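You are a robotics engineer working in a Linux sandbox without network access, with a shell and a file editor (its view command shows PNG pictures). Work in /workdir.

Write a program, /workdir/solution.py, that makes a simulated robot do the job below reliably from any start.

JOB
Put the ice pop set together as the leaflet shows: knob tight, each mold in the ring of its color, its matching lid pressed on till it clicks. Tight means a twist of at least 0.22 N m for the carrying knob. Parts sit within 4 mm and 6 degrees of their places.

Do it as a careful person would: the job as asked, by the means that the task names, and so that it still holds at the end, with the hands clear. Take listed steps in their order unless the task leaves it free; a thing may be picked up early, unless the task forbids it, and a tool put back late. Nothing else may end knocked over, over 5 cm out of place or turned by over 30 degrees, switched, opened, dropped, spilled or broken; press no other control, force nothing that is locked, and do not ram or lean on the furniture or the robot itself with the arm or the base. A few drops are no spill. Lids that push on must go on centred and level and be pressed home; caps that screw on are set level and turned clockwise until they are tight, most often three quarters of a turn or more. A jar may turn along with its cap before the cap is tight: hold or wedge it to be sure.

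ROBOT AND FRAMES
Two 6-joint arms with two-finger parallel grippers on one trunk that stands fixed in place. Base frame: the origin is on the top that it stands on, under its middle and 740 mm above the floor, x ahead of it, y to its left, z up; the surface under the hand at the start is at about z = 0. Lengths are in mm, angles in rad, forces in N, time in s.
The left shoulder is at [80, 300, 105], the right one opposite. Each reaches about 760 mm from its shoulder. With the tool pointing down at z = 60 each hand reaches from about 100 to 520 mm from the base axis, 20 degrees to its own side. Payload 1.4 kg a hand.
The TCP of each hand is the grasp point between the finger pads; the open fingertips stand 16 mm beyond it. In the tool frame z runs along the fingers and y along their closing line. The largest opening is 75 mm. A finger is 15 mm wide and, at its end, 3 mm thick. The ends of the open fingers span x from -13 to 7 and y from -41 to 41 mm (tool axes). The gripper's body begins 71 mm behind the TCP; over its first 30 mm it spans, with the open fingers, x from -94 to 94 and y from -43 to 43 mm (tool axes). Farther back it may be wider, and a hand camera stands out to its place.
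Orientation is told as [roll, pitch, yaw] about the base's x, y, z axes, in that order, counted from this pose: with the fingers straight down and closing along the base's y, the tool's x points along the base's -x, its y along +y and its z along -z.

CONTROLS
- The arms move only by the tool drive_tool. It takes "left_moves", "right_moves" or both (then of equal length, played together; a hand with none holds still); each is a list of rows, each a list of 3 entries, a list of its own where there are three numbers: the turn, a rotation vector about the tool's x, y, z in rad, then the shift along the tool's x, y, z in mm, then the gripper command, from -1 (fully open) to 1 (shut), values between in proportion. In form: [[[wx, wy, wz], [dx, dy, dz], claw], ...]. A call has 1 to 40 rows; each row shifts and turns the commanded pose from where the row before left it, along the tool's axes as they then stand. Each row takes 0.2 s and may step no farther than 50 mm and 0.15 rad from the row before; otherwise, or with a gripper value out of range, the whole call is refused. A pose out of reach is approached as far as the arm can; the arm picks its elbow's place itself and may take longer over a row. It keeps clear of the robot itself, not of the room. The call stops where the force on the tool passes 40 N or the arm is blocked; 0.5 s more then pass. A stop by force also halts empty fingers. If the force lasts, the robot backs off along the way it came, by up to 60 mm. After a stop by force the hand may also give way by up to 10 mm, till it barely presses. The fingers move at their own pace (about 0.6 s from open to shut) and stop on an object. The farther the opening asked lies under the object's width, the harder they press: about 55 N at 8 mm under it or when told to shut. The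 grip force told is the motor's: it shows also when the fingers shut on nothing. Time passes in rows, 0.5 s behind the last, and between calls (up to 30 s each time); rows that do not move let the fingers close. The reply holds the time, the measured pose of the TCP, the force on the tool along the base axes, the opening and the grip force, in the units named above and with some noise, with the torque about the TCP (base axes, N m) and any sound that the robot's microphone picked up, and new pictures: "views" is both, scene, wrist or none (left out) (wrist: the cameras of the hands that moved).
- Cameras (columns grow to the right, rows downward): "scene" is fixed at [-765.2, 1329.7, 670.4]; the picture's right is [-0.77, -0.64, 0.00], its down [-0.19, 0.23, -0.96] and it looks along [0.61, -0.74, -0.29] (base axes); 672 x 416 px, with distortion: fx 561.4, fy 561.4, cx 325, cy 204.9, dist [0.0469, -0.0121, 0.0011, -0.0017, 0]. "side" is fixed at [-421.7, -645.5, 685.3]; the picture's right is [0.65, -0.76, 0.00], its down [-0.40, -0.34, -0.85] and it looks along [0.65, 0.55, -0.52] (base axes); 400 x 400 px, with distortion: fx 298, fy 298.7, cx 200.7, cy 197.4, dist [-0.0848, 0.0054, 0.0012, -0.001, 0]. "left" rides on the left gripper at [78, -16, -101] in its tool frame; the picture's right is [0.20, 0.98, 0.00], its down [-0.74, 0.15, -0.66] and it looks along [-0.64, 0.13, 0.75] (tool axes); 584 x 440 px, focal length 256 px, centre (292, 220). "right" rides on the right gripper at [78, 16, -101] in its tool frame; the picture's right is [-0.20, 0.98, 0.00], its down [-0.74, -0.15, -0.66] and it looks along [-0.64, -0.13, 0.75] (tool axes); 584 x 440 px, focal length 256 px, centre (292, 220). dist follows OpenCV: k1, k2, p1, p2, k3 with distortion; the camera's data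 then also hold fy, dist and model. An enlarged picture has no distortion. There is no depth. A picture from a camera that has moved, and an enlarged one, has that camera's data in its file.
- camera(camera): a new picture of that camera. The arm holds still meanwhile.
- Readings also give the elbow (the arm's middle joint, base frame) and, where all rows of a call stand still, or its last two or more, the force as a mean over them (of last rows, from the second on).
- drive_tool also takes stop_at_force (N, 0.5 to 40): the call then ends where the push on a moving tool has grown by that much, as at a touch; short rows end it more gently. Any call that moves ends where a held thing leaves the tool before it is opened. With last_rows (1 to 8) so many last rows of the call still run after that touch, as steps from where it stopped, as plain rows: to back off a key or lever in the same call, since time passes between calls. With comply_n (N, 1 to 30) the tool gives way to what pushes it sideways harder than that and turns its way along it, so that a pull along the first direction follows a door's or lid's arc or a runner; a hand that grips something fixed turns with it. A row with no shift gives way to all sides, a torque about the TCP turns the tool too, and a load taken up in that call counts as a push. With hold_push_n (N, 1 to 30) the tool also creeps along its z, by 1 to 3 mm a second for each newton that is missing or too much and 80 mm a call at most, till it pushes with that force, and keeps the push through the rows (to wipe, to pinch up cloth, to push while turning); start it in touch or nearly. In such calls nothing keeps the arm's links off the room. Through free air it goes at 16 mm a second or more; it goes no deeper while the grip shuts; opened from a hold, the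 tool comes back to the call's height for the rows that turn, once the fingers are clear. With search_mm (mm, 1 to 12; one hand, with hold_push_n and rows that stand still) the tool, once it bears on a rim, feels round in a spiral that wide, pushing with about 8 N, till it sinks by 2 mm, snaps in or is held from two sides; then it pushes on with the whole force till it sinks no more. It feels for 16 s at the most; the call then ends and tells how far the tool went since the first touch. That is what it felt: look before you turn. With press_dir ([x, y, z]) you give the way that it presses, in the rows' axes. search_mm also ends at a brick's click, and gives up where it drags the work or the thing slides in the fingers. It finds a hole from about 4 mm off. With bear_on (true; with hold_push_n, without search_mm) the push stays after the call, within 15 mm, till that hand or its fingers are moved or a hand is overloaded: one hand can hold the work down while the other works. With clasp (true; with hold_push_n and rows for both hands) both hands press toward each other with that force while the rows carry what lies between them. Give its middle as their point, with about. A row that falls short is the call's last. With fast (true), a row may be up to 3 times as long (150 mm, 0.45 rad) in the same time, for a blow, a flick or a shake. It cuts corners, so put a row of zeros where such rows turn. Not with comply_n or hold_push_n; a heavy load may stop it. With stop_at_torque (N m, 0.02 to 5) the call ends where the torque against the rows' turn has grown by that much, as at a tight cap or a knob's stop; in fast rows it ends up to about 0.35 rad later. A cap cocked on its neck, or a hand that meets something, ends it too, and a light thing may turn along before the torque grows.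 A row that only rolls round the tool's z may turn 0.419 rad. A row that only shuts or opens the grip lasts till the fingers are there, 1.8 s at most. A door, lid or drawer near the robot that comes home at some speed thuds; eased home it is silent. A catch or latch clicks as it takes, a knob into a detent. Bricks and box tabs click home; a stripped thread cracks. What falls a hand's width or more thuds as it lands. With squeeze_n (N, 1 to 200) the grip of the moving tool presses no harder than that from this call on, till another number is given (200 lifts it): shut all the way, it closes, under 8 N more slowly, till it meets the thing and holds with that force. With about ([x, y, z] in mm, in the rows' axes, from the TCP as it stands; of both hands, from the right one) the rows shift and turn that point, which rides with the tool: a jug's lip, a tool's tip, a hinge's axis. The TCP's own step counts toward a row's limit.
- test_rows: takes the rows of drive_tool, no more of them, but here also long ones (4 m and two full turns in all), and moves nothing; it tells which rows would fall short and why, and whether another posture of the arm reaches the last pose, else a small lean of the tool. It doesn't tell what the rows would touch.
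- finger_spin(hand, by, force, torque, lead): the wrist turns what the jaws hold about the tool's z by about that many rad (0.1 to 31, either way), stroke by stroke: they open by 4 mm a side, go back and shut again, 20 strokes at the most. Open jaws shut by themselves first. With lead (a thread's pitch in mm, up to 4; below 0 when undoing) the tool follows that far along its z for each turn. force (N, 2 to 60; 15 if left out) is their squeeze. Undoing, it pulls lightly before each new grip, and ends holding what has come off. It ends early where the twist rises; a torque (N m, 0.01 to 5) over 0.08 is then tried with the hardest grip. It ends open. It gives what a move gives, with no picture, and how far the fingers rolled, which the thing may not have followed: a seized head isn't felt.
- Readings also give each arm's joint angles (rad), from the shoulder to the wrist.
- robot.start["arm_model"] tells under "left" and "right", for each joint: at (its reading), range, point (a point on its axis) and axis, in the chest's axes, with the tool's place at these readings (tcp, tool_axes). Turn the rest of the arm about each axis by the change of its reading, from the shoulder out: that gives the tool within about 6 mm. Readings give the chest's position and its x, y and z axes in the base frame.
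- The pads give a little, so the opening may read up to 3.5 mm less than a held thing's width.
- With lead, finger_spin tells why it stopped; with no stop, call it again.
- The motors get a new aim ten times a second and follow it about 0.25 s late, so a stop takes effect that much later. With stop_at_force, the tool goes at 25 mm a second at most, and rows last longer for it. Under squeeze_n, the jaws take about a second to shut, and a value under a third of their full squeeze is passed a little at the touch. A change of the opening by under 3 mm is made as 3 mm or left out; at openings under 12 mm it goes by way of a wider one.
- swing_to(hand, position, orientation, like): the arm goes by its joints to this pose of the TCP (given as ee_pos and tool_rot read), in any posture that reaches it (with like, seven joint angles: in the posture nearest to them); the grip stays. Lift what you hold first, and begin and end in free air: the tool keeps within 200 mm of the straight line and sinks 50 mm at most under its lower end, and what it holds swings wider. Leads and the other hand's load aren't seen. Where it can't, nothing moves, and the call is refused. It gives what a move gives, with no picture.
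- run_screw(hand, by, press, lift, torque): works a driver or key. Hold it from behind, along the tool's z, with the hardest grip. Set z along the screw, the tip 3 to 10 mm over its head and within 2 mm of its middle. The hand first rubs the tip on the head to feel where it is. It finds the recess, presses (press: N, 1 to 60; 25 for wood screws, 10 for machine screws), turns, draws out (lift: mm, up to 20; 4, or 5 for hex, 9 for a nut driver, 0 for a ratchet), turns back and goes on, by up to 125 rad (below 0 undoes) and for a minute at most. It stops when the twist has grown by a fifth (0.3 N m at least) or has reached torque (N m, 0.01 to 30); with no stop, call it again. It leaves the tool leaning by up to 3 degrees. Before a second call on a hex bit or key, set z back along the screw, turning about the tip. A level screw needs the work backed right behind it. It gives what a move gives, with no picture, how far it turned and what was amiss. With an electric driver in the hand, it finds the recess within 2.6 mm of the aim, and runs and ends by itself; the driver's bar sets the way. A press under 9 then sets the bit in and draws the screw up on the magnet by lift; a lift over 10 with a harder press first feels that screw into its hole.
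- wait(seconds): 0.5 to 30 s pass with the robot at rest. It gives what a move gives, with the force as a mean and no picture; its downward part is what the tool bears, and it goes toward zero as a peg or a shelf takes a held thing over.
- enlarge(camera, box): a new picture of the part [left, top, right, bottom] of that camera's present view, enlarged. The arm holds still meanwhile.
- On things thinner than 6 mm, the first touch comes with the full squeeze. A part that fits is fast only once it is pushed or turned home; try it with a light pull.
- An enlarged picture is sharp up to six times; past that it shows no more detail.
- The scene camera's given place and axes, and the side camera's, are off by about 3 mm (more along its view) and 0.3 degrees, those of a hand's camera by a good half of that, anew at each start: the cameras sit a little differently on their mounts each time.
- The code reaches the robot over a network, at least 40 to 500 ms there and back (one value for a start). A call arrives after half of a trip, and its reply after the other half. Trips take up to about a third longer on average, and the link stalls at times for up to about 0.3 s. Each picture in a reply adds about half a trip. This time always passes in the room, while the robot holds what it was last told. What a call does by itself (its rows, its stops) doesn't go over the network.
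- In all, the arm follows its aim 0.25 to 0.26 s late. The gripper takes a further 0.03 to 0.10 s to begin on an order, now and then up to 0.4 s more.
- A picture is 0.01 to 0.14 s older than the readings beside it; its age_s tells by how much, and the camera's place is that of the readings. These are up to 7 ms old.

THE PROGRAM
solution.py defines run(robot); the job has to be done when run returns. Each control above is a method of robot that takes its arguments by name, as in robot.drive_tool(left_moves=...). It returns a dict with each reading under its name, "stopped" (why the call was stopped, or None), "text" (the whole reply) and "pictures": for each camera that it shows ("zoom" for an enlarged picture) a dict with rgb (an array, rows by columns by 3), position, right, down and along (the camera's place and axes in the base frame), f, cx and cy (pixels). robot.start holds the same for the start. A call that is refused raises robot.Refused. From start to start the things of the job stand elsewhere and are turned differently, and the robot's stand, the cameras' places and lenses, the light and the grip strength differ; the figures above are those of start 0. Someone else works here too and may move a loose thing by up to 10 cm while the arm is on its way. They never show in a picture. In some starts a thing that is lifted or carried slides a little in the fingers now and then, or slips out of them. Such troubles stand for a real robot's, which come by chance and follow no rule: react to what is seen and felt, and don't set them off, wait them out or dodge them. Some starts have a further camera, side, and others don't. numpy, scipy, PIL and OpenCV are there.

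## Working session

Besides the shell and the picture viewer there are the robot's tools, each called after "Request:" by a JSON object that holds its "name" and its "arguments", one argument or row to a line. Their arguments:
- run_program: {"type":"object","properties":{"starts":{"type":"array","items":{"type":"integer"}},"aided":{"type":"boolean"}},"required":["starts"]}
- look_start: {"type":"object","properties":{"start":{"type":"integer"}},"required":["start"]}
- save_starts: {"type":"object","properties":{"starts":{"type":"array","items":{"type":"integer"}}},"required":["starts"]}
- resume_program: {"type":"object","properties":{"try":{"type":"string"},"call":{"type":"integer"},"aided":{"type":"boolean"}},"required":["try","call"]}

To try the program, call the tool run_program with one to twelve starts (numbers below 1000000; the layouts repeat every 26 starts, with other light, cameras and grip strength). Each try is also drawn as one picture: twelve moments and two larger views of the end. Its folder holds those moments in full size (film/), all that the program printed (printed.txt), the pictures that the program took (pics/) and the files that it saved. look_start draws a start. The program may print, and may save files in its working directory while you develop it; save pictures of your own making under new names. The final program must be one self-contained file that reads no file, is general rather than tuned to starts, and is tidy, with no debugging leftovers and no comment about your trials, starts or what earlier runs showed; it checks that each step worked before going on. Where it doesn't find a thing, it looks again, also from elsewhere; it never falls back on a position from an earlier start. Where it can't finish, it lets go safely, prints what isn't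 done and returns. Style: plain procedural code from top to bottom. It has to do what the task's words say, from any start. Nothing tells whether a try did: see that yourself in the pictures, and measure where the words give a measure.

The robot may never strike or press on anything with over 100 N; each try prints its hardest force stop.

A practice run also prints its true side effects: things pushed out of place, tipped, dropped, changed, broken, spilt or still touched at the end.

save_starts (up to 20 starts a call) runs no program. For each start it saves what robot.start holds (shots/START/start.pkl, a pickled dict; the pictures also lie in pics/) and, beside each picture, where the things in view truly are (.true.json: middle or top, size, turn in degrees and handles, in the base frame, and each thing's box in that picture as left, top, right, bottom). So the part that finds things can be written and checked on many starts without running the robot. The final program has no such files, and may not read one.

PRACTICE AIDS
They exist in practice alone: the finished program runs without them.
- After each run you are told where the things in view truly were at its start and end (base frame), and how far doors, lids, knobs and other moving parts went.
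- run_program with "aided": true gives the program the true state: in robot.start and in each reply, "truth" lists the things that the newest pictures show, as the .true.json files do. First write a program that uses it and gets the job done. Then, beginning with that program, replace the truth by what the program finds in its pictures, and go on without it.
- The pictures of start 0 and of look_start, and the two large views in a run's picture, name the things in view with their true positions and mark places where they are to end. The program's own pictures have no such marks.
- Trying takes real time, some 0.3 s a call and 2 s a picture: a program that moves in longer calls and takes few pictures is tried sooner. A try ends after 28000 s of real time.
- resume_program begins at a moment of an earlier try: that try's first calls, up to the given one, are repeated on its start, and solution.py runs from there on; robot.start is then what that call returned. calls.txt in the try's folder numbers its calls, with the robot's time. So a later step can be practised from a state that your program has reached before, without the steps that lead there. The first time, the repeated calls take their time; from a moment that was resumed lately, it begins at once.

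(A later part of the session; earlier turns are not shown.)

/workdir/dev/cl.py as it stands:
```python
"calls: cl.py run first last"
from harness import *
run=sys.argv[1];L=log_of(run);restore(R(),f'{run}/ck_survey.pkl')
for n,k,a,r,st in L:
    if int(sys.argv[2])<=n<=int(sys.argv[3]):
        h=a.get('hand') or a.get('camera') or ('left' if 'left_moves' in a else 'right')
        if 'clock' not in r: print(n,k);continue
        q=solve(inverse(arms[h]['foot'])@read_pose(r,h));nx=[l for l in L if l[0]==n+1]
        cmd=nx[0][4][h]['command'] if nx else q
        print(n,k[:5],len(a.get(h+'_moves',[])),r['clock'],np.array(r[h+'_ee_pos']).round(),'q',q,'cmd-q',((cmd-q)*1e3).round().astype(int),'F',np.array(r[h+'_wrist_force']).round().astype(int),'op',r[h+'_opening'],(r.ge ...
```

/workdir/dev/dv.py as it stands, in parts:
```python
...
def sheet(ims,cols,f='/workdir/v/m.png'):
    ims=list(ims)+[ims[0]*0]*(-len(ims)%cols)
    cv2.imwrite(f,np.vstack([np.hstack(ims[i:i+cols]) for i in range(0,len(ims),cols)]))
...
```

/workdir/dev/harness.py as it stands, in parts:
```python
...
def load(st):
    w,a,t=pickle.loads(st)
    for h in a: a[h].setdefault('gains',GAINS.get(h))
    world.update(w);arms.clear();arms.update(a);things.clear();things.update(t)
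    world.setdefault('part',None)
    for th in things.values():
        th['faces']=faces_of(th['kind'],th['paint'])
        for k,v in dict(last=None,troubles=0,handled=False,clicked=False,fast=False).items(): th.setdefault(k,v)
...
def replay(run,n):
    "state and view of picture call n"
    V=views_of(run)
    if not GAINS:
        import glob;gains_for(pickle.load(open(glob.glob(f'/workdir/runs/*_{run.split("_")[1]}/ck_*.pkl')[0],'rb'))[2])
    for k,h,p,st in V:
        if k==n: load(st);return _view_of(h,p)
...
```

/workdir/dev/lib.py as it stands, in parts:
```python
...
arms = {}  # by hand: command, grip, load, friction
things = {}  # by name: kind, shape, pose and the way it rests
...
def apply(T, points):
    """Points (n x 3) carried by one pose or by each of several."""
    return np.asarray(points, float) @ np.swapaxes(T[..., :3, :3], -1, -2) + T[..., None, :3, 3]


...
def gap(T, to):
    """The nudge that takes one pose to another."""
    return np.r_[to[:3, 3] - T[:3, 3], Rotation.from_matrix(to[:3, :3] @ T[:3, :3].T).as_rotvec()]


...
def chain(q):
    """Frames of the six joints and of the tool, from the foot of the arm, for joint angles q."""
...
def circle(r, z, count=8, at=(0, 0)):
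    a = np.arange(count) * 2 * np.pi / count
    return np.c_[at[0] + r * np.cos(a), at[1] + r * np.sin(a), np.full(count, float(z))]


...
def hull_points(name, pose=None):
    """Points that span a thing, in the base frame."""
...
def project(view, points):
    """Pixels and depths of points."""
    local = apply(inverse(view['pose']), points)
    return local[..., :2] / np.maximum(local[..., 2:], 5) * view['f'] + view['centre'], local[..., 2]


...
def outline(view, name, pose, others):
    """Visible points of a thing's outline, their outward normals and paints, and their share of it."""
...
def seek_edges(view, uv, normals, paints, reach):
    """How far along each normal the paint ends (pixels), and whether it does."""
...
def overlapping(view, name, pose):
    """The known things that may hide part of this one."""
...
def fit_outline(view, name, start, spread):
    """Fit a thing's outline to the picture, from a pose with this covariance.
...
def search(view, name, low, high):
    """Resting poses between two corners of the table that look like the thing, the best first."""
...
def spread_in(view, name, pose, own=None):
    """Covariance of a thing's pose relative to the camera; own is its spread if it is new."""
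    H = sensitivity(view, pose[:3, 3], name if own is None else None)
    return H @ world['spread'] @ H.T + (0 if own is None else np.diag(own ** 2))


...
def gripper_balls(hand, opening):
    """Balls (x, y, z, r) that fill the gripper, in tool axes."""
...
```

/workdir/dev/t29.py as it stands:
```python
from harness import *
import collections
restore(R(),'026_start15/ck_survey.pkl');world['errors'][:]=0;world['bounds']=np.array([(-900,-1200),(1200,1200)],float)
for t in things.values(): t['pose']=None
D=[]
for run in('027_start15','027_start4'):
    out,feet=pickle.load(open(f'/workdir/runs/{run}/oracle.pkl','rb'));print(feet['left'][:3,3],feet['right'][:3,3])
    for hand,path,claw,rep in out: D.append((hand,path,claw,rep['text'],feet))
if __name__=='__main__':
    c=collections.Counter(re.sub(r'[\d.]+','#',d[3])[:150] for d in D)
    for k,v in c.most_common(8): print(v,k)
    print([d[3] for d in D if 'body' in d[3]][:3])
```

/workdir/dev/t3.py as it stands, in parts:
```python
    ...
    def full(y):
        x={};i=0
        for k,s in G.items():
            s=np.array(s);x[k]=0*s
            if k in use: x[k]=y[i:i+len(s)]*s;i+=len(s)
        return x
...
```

View /workdir/v/m.png

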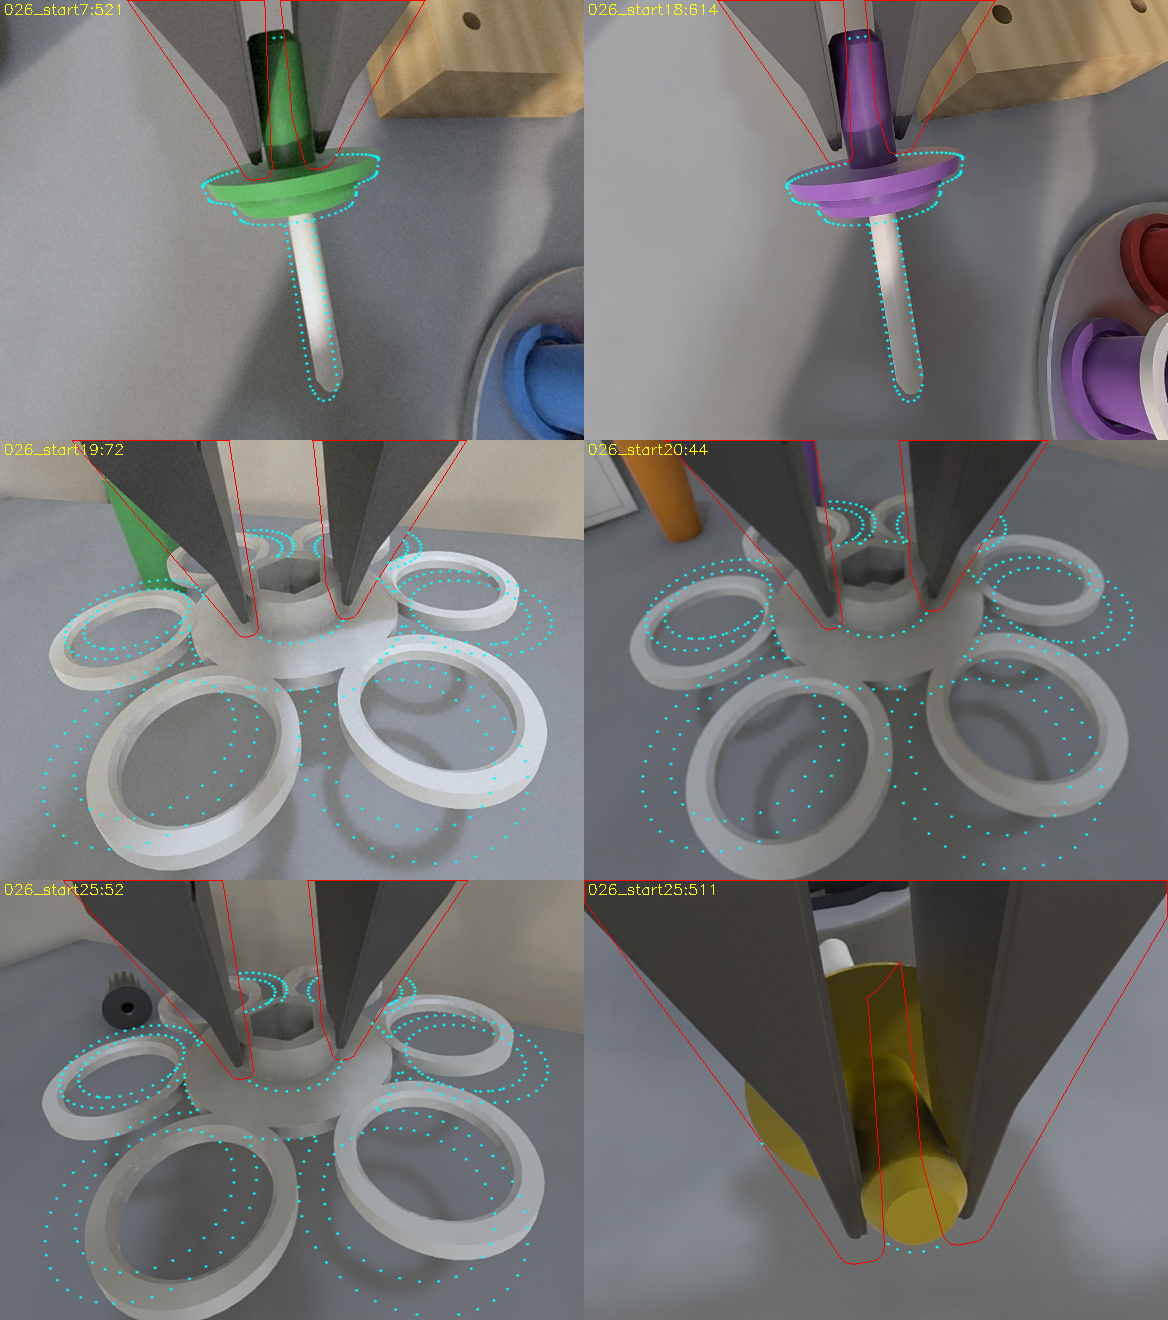

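```bash
cd /workdir/dev && cat > ze.py <<'E'
"zoom on the edge fit of a thing: ze.py run:call:name ..."
from harness import *
ims=[]
for a in sys.argv[1:]:
    run,n,name=a.split(':');v=replay(run,int(n));name=name.replace('_',' ');T=things[name]['pose'];h=v['hand']
    sp=np.diag([3,3,3,.06,.06,.06])**2 if arms[h]['holds']==name else spread_in(v,name,T)+np.diag([1.5,1.5,1,.02,.02,.02])**2
    f=fit_outline(v,name,T,sp);print(name,{k:round(float(f[k]),2) for k in('good','shown','count','odd')},gap(T,f['pose']),'f',v['f'])
    uvh=project(v,hull_points(name))[0];c=(uvh.min(0)+uvh.max(0))/2;half=np.ptp(uvh,axis=0).max()/2+15;sc=320/half
    M=np.array([[-sc,0,320+sc*c[0]],[0,-sc,320+sc*c[1]]]);im=cv2.warpAffine(np.clip(255*(v['image'][...,::-1]/255)**.7,0,255).astype(np.uint8),M,(640,640),flags=cv2.INTER_CUBIC)
    to=lambda p:tuple(np.round(M@np.r_[p,1]).astype(int))
    for P,col in((T,(255,255,255)),(f['pose'],(255,255,0))):
        X,N,pa,_=outline(v,name,P,overlapping(v,name,T));uv=project(v,X)[0]
        for p in uv: cv2.circle(im,to(p),1,col,-1)
    m,fo=seek_edges(v,uv,N,pa,5)
    for p,nn,mm,ff in zip(uv,N,m,fo): cv2.circle(im,to(p+nn*mm*ff),3,(0,255,0) if ff else (0,0,255),1)
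    cv2.putText(im,a,(3,14),0,.5,(0,255,255));ims.append(im)
sheet(ims,min(2,len(ims)))
E
OMP_NUM_THREADS=1 python ze.py 026_start7:521:green_lid 026_start18:614:purple_lid; grep -A22 "orange lid \[" ../runs/026_start14/log.txt | cut -c1-110 | head -40
```

```text
green lid {'good': 0.61, 'shown': 0.73, 'count': 85.0, 'odd': 0.99} [ 2.15  1.7  -0.39 -0.02 -0.01  0.01] f 505.3
purple lid {'good': 0.53, 'shown': 0.75, 'count': 83.0, 'odd': 0.37} [ 0.83  1.47  0.02 -0.01 -0.    0.01] f 495.5
 401    830 orange lid [132. 161.  18.] tilt 71 v4 left lean 53 
 411    852    held 14.3 [-2.53 -1.2   0.28 -0.03  0.    0.01]
 413    858      glance True True [ 3.07 73.91  0.02] 
 420    871      glance False True [2.4  8.25 0.01] 
 427    881      glance False True [7.69 7.3  0.03] 
 429    884      glance True True [ 1.97 12.96  0.  ] 
 432    888      glance False True [7.06 3.24 0.02] 
 434    891      glance False True [0.99 4.11 0.01] 
 437    896      glance True True [4.6  7.47 0.02] 
 437    896 !! the orange lid doesn't go onto its place
 447    918 !! no hand can take the yellow lid to its place
 447    918 orange lid [153. 155.  18.] tilt 71 v2 left lean 53 
 455    934    held 14.3 [-0.14 -1.16 -0.85 -0.01 -0.01  0.01]
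 457    941      glance True True [ 2.05 64.84  0.01] 
 460    946      glance True True [ 1.07 13.21  0.01] 
 467    956      glance False True [5.49 3.55 0.02] 
 471    962      glance True True [3.47 0.97 0.01] 
 475    974      glance True True [2.58 1.27 0.01] 
 480    983    round orange lid right lean 15
 488    995    # drive_tool  ['heard: snap']
 493   1001      glance True True [ 2.58 -0.62  0.02] 
 493   1001    force [12.4, 19.1, 21.1, 24.1]
 493   1001 == checkpoint orange_lid
 493   1001 !! no hand can take the yellow lid to its place
 493   1001 !! no hand can take the yellow lid to its place
 493   1001 !! no hand can take the yellow lid to its place
 493   1001 !! no hand can take the yellow lid to its place
 493   1001 !! no hand can take the yellow lid to its place
 493   1001 !! no hand can take the yellow lid to its place
 493   1001 !! no hand can take the yellow lid to its place
 496   1032 !! not done: yellow lid, green lid, blue lid, purple lid
 496   1032 cpu 75 s, rss 1563 MB, real 2508 s
```

View /workdir/v/m.png

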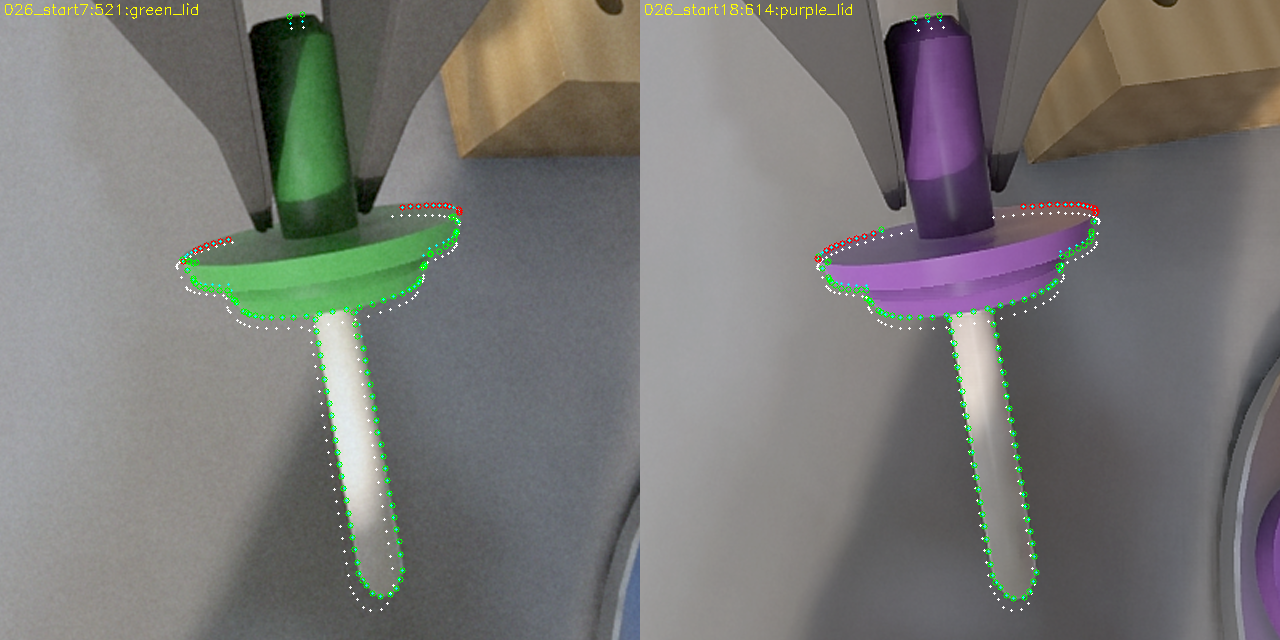

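```bash
cd /workdir/dev && OMP_NUM_THREADS=1 python cl.py 026_start14 412 437 | cut -c1-150; sed -i "s|^run=sys.argv\[1\];L,V=.*;ims=\[\]|run=sys.argv[1];calls=[v[0] for v in views_of(run)];ims=[]|" rp.py; OMP_NUM_THREADS=1 python rp.py 026_start14 413 420 427 429 | grep -v "^   stand" | cut -c1-420
```

```text
412 drive 22 858.5 [ 383. -161.  215.] q [-0.98  0.48  1.15  0.55  0.16  0.28] cmd-q [ -3  20 -15 -16  10   3] F [-1  2  0] op 14.3   []
413 camera
414 drive 6 861.7 [ 385. -162.  200.] q [-0.98  0.49  1.19  0.52  0.16  0.28] cmd-q [  2  20 -13   1   8  -1] F [ 0 -1  2] op 14.3   []
415 drive 3 863.3 [ 384. -163.  201.] q [-0.98  0.49  1.17  0.53  0.15  0.28] cmd-q [  3  15 -18   8  -3  -3] F [-1  2 -2] op 14.3   []
416 drive 3 865.0 [ 388. -162.  198.] q [-0.98  0.49  1.18  0.52  0.16  0.28] cmd-q [  1  -9 -15   5   1  -5] F [-2  1 -1] op 14.3   []
417 drive 3 866.6 [ 384. -163.  200.] q [-0.98  0.49  1.17  0.53  0.15  0.28] cmd-q [  2  -8 -23  10   1  -7] F [ 0  1 -2] op 14.3   []
418 drive 2 867.9 [ 386. -162.  202.] q [-0.98  0.49  1.17  0.53  0.15  0.27] cmd-q [  2  -7 -21  -2  12  -7] F [ 0 -1 -1] op 14.3   []
419 drive 8 870.6 [ 385. -164.  149.] q [-0.99  0.49  1.37  0.33  0.16  0.27] cmd-q [-1  8 -5  1  8 -3] F [-2  1 -1] op 14.3   []
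420 camera
421 drive 3 873.3 [ 386. -165.  154.] q [-0.98  0.49  1.36  0.34  0.15  0.27] cmd-q [  4  -5 -24   7   0  -2] F [-1  0 -1] op 14.3   []
422 drive 2 874.7 [ 387. -166.  157.] q [-0.98  0.49  1.36  0.33  0.16  0.27] cmd-q [  5  17 -18   0   5   5] F [0 0 0] op 14.3   []
423 drive 2 876.0 [ 386. -166.  152.] q [-0.98  0.49  1.36  0.33  0.15  0.27] cmd-q [ 5 14 -8  3  3  4] F [0 1 0] op 14.3   []
424 drive 2 877.4 [ 387. -165.  154.] q [-0.98  0.49  1.36  0.33  0.15  0.27] cmd-q [  5  -6 -22   9  10   3] F [ 0  1 -1] op 14.3   []
425 drive 2 878.7 [ 387. -166.  156.] q [-0.98  0.49  1.35  0.34  0.15  0.27] cmd-q [  6  -7 -13   4  10   1] F [-2  1 -1] op 14.3   []
426 drive 7 881.0 [ 390. -169.  148.] q [-0.98  0.49  1.4   0.27  0.15  0.27] cmd-q [ 6 18  4 14  9 -6] F [-1 -1  3] op 14.3   []
427 camera
428 drive 3 883.8 [ 388. -164.  154.] q [-0.98  0.49  1.36  0.34  0.16  0.27] cmd-q [  8 -10 -12   3   6  -6] F [ 0  0 -2] op 14.3   []
429 camera
430 drive 2 886.2 [ 392. -163.  155.] q [-0.97  0.5   1.35  0.34  0.15  0.27] cmd-q [  7  17 -16   6  -2  -8] F [-2  0  0] op 14.3   []
431 drive 6 888.4 [ 393. -166.  145.] q [-0.97  0.5   1.39  0.28  0.15  0.27] cmd-q [ 7 16  2 20 -3 -9] F [ 0 -1  2] op 14.3   []
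432 camera
433 drive 3 891.0 [ 388. -163.  146.] q [-0.98  0.5   1.38  0.32  0.16  0.27] cmd-q [ -1 -19 -29  21   7   1] F [ 1  0 -1] op 14.3   []
434 camera
435 drive 4 893.9 [ 388. -164.  153.] q [-0.98  0.5   1.35  0.34  0.15  0.27] cmd-q [ -2 -16 -21  11   8  -6] F [ 0  0 -1] op 14.3   []
436 drive 6 896.1 [ 387. -167.  149.] q [-0.99  0.49  1.39  0.29  0.16  0.27] cmd-q [ 4 23 10 14  2 -5] F [-1  0  3] op 14.3   []
437 camera
413 left orange lid ['orange lid: g0.82 s0.44 n62 o0 d[ 0.2 -0.4  0. ]', 'orange lid: g0.80 s0.44 n61 o0 d[ 0.6 -0.8 -0. ]', 'orange lid: g0.79 s0.44 n60 o5 d[ 0.8 -0.8  8.9]', 'orange lid: g0.82 s0.44 n62 o5 d[ 0.4 -0.7 -9. ]', 'orange lid: g0.55 s0.47 n45 o2 d[-0.  -2.6 -1. ]', 'orange lid: g0.82 s0.44 n61 o5 d[-13.8  11.6  -3.1]', 'orange lid: g0.01 s0.61 n2 o0 d[-0.2 -1.5  0.1]', 'orange lid: g0.58 s0.47 n46 o5 d
420 left orange lid ['orange lid: g0.69 s0.15 n18 o1 d[ 0.  -0.5 -0.3]', 'orange lid: g0.81 s0.15 n21 o0 d[-1.1 -0.8  0. ]', 'orange lid: g0.36 s0.21 n13 o2 d[-2.6 -1.4  5. ]', 'orange lid: g0.78 s0.16 n21 o5 d[ 12.9 -13.   -2.1]', 'orange lid: g0.46 s0.16 n12 o1 d[-6.2  6.2 -1.3]', 'orange lid: g0.45 s0.21 n17 o1 d[-0.1 -4.6 -2.1]', 'orange lid: g0.37 s0.14 n7 o1 d[-2.6  3.3 -2.3]', 'carrier: g0.71 s0.06 n15 o1 d[ 0
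427 left orange lid ['orange lid: g0.50 s0.15 n13 o1 d[ 0.4 -0.6 -0.5]', 'orange lid: g0.47 s0.18 n15 o1 d[-3.5  0.6 -1.7]', 'orange lid: g0.19 s0.16 n5 o0 d[ 0.9 -0.8  2.1]', 'orange lid: g0.42 s0.18 n13 o1 d[ 1.1 -4.4 -3.2]', 'orange lid: g0.45 s0.14 n10 o2 d[-9.1  6.8 -4.3]', 'orange lid: g0.35 s0.15 n9 o1 d[-1.3 -3.4 -0.3]', 'orange lid: g0.29 s0.13 n5 o0 d[-0.5  2.2 -1.7]', 'carrier: g0.29 s0.05 n5 o0 d[ 0.3  0.
429 left orange lid ['orange lid: g0.81 s0.18 n26 o1 d[-0.1 -0.5 -0.1]', 'orange lid: g0.77 s0.18 n24 o0 d[-0.8 -1.6  0.1]', 'orange lid: g0.39 s0.22 n15 o4 d[-3.5  1.8  6. ]', 'orange lid: g0.45 s0.22 n17 o3 d[10.8 -9.6 -4.7]', 'orange lid: g0.50 s0.19 n15 o3 d[-5.7  6.8 -4.2]', 'orange lid: g0.53 s0.17 n17 o2 d[-3.6 -1.8  2. ]', 'orange lid: g0.38 s0.17 n9 o1 d[-1.6  3.5 -2.9]', 'carrier: g0.48 s0.06 n9 o3 d[1.6 0.
```

View /workdir/v/m.png

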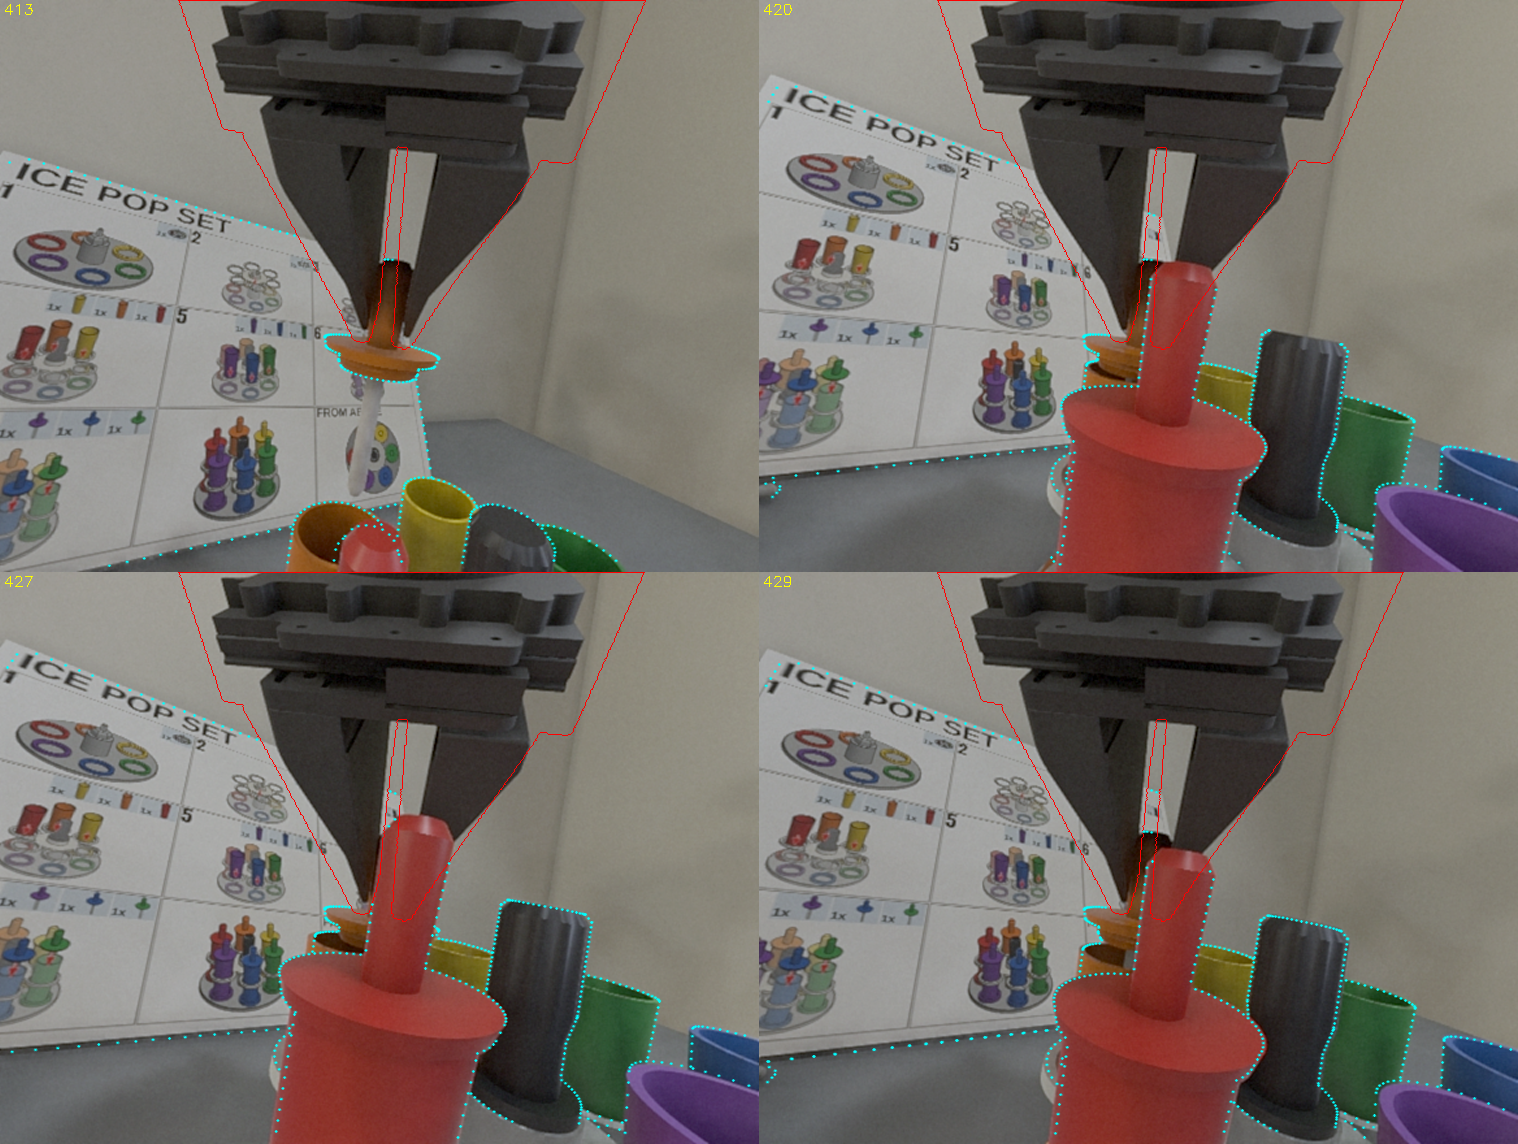

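```bash
cd /workdir && cat > dev/st.py <<'E'
"per part summary: st.py prefix kind"
import glob,re,sys
for f in sorted(glob.glob(f'/workdir/runs/{sys.argv[1]}*/log.txt')):
    cur=None;out=[]
    for l in open(f):
        m=re.match(r'\s*(\d+)\s+(\d+) ((?:\w+ )?(?:lid|mold|knob|carrier)) \[.*(left|right) lean (\d+)( via)?',l)
        if m:
            cur=[f"{m[1]} {m[3]} {m[4][0]}{m[5]}{m[6] or ''}:"] if sys.argv[2] in m[3] else None
            if cur: out.append(cur)
        elif cur:
            m=re.search(r'glance (\w)\w+ (\w)\w+ \[\s*(\S+)\s+(\S+)\s+(\S+?)\s*\]',l)
            if m: cur.append(f"{'' if m[1]=='T' else '?'}{float(m[3]):.1f}/{float(m[4]):.0f}"+(f"t{float(m[5]):.2f}" if float(m[5])>.05 else ''))
            elif 'round' in l: cur.append('|')
            elif 'force' in l and '[' in l and '#' not in l: cur.append('F'+l.split()[-1][:-1])
            elif '!!' in l: cur.append('!'+l.split('!! ')[1][:34].strip())
    print(f.split('/')[-2])
    for c in out: print('  ',' '.join(c)[:230])
E
python dev/st.py 026 lid | grep -v "via:$"
```

```text
026_start14
   357 red lid l53: 2.2/65 2.5/15 2.4/1 1.2/1 0.7/1 | 1.6/-2 F23.7
   401 orange lid l53: 3.1/74 ?2.4/8 ?7.7/7 2.0/13 ?7.1/3 ?1.0/4 4.6/7 !the orange lid doesn't go onto its !no hand can take the yellow lid to
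   447 orange lid l53: 2.0/65 1.1/13 ?5.5/4 3.5/1 2.6/1 | 2.6/-1 F24.1 !no hand can take the yellow lid to !no hand can take the yellow lid to !no hand can take the yellow lid to !no hand can take the yellow lid to !no hand can take 
026_start15
026_start16
026_start17
026_start18
   367 red lid l45: 2.9/69 3.0/12 2.8/4 1.1/3 1.2/1 | 1.1/-1 F21.0
   415 orange lid l52: 4.4/65 ?1.6/10 ?1.6/8 ?1.1/11 ?2.1/2 1.4/2 0.4/1 | 0.9/-0 F21.0
   485 yellow lid r23: 3.1/64 3.4/13 2.2/1 2.8/0 1.8/1 | 1.3/-0 F17.2
   520 green lid r15: 2.4/63 1.7/15 1.0/1 0.7/0 0.5/0 | 1.4/-1 F26.9
   559 blue lid l45: 5.9/67 0.9/11 0.8/7 1.7/2 1.2/1 | 0.7/-1 F21.4
   606 purple lid r53: !the purple lid isn't seen in the f
   624 purple lid r53: 2.7/62 1.7/14 1.7/1 0.5/1 0.4/1 | 0.2/-0 F23.9 !the set is put together
026_start19
026_start20
   484 red lid l53: !the left arm was stopped: stopped
   498 orange lid r38: 3.0/69 0.9/12 2.2/1t0.42 3.2/15 6.3/6 2.0/15 4.6/6 0.2/4t0.06 0.8/1 | 1.0/-2 F26.4
   559 yellow lid l53: 6.8/63t0.07 3.1/9 2.2/3 3.6/2 1.5/1 | 1.3/-0 F26.4
   629 red lid r30: !the fingers missed the red lid
   644 red lid r30: !the fingers missed the red lid
   660 red lid r30: !the fingers missed the red lid
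   676 red lid r30: !the fingers missed the red lid
   692 red lid r23: !the fingers missed the red lid
   708 red lid r38: !the fingers missed the red lid
   723 red lid r38: !the fingers missed the red lid !not done: red lid, green lid, blue
026_start21
   362 red lid l45: 1.3/63 2.5/13 2.0/0 1.1/-1 0.9/2 | 1.5/-1 F15.4
   413 orange lid l53: 1.4/65 ?1.7/13 ?1.5/1 0.6/1 1.4/0 | 1.6/-1 F25.8 !no hand can take the yellow lid to !no hand can take the yellow lid to !no hand can take the yellow lid to !no hand can take the yellow lid to !no hand can take
026_start24
   346 red lid r53: 1.4/67 1.4/15 4.4/8 1.0/13 4.9/6 2.1/1 0.8/2 | 1.2/-0 F23.1
   412 orange lid r30: !the right arm was stopped: stopped
   422 yellow lid r68 via: !the right arm was stopped: stopped
   441 orange lid r53: 1.6/66 1.6/11 1.9/1 2.2/1 1.5/1 | 1.7/-1 F18.4 !no hand can take the yellow lid to !no hand can take the yellow lid to !no hand can take the yellow lid to !no hand can take the yellow lid to !no hand can take t
026_start25
   408 red lid r38: 4.0/67 1.3/12 0.8/-0 1.5/-1 1.2/1 | 1.9/-2 F12.5
   465 orange lid r30: 1.9/69 0.5/13 0.5/1 0.4/1 0.3/2 | 0.6/0 F12.9
   501 yellow lid r75 via: !the yellow lid isn't seen in the f
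   521 yellow lid r53: 1.1/61t0.30 ?14.7/39t0.10 0.7/2 0.8/1 0.1/2 | 0.6/-0 F17.7
   559 green lid l53: 1.4/70 2.6/10 ?1.8/3 0.6/2 0.3/2 | 1.3/-0 F23.6
   622 blue lid r30: 0.8/65 1.3/13 1.5/0 1.6/-0 0.6/0 | 0.7/-1 F23.2
   663 purple lid r52: ?0.7/66 ?1.4/13 ?0.3/1 0.7/0 0.9/1 | 0.9/-1 F21.9 !the set is put together
026_start7
   352 red lid r53: 2.4/59 ?3.7/10 ?0.6/3 1.4/1 0.3/2 | 1.0/-1 F20.5
   415 orange lid r38: ?4.3/63 ?1.0/12 ?0.6/0 1.8/-1 2.4/2 | 2.9/-0 F23.7
   462 yellow lid r53: 2.7/71 0.3/18 1.5/3 3.0/1 2.2/1 | 1.7/-0 F25.2
   511 green lid r53: !the green lid isn't seen in the fi
   531 blue lid r30: 4.9/69 2.6/16 1.0/6 1.6/2 1.3/2 | 1.1/0 F13.5
   576 purple lid l53: 3.0/63 2.2/10 3.6/4 1.7/1 1.4/1 | 0.9/1 F26.3
   626 green lid r30: 4.0/68 0.5/15 0.4/5 0.3/2 0.3/1 | 0.7/-1 F17.2 !the set is put together
026_start8
```

```bash
cd /workdir/dev && cat > t33.py <<'E'
from t29 import *
from scipy.optimize import least_squares
B,Fq=pickle.load(open('/tmp/orc.pkl','rb'))
def frames(S):
    F=np.array([arms['left']['foot']@chain(q*(1 if h=='left' else np.array([-1,1,1,1,-1,-1]))) for h,q,op in S]);return F
FB,FF=frames(B),frames(Fq[::3])
fing=gripper_balls('left',75)[:-21]
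def balls(p):
    cx,cy,cz,cr,px0,px1,py,pz,pr,mr,fr,bx,bz,br=p
    f=fing.copy();f[:,3]+=fr
    cam=np.array([cx,cy,cz]);st=np.linspace(cam,(-15,0,cz),6)[1:]
    return np.vstack([f,[(x,y,pz,pr) for x in np.linspace(px0,px1,4) for y in(-py,0,py)],[(-44,0,z,mr) for z in(-110,-140,-170)],[(bx,0,bz,br)],np.r_[cam,cr],np.c_[st,np.full(5,7)]])
def seg(P,r,a,b):
    d=b-a;o=P-a;s=np.clip((o*d).sum(-1)/(d*d).sum(-1),0,1);return np.linalg.norm(o-s[...,None]*d,axis=-1)-r
def parts(p,F,arg=False):
    hx,hy,top,ru,rp,rb,wx,wr,lr,u0=p[:10];b=balls(p[10:]);nb=len(b)
    l=F[:,2,None,:3,3]+np.linspace(0,1,6)[:,None]*(F[:,3,None,:3,3]-F[:,2,None,:3,3])
    P=np.concatenate([apply(F[:,6],b[:,:3]),l,apply(F[:,4],[(wx,0,0)])],1);r=np.r_[b[:,3],[lr]*6,wr]
    e=np.abs(np.stack([P[...,0]-60,np.abs(P[...,1])-300,P[...,2]],-1))-(hx,hy,top)
    box=(np.linalg.norm(np.maximum(e,0),axis=-1)+np.minimum(e.max(-1),0)-r)
    up=seg(P[:,:nb],r[:nb],apply(F[:,1],[(0,0,u0)]),F[:,2,None,:3,3])
    pole=seg(P,r,np.array([0,0,70.]),np.array([-190,0,570.]))
    pb=seg(P,r,np.array([0,0,0.]),np.array([0,0,45.]))
    return np.array([x.argmin(1) if arg else x.min(1) for x in(box,up,pole,pb)])
p0=np.array([38,107,60,50,32,49,50,42,42,0, 87,-19,-112,14,-80,-11,28,-81,19,33,0,-85,-105,12.])
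keep=parts(p0,FF).min(0)<25;FF=FF[keep]
def res(p): return np.r_[parts(p,FB).min(0),.4*np.minimum(parts(p,FF).min(0),0),.25*(p-p0)]
r=least_squares(res,p0,loss='soft_l1',f_scale=4);np.set_printoptions(precision=0);print(r.x[:10],r.x[10:]);d=parts(r.x,FB);k=d.argmin(0);np.set_printoptions(precision=1)
a=parts(r.x,FB,True)[k,np.arange(len(k))]-len(fing)
for i,n in enumerate('box upper pole polebase'.split()):
    print(n,(k==i).sum(),np.percentile(d[i,k==i],[0,10,50,90,97,100]))
for n,lo,hi in(('fing',-999,0),('palm',0,12),('motor',12,15),('block',15,16),('cam',16,17),('stalk',17,22),('fore',22,28),('wrist',28,29)):
    m=(a>=lo)&(a<hi)
    if m.any(): print(n,m.sum(),np.percentile(d.min(0)[m],[0,10,50,90,100]))
print('free',np.percentile(parts(r.x,FF).min(0),[0,1,5,10]))
E
OMP_NUM_THREADS=1 python t33.py | tail -n+3
```

```text
[ 14.  83.  23.  50.  32.  49.  50.  42.  42. -29.] [  86.  -16. -105.   55.  -88.    8.   57.  -75.   48.   33.   40.  -85. -105.   12.]
box 71 [-8.2 -4.8  0.8  6.3  8.8 11.7]
upper 238 [-9.8 -5.1  3.5  8.8 13.1 15.8]
pole 162 [-23.4 -12.4  -5.4   3.2   6.7  13.5]
polebase 4 [ 7.5  7.6  9.1 11.8 12.3 12.5]
fing 203 [-18.8  -8.2   0.8   7.7  14.4]
palm 136 [-22.7  -9.6   0.2   8.8  15.8]
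cam 136 [-23.4  -9.1   1.1   6.7  12.8]
free [-19.6 -11.3  -4.2  -1.5]
```

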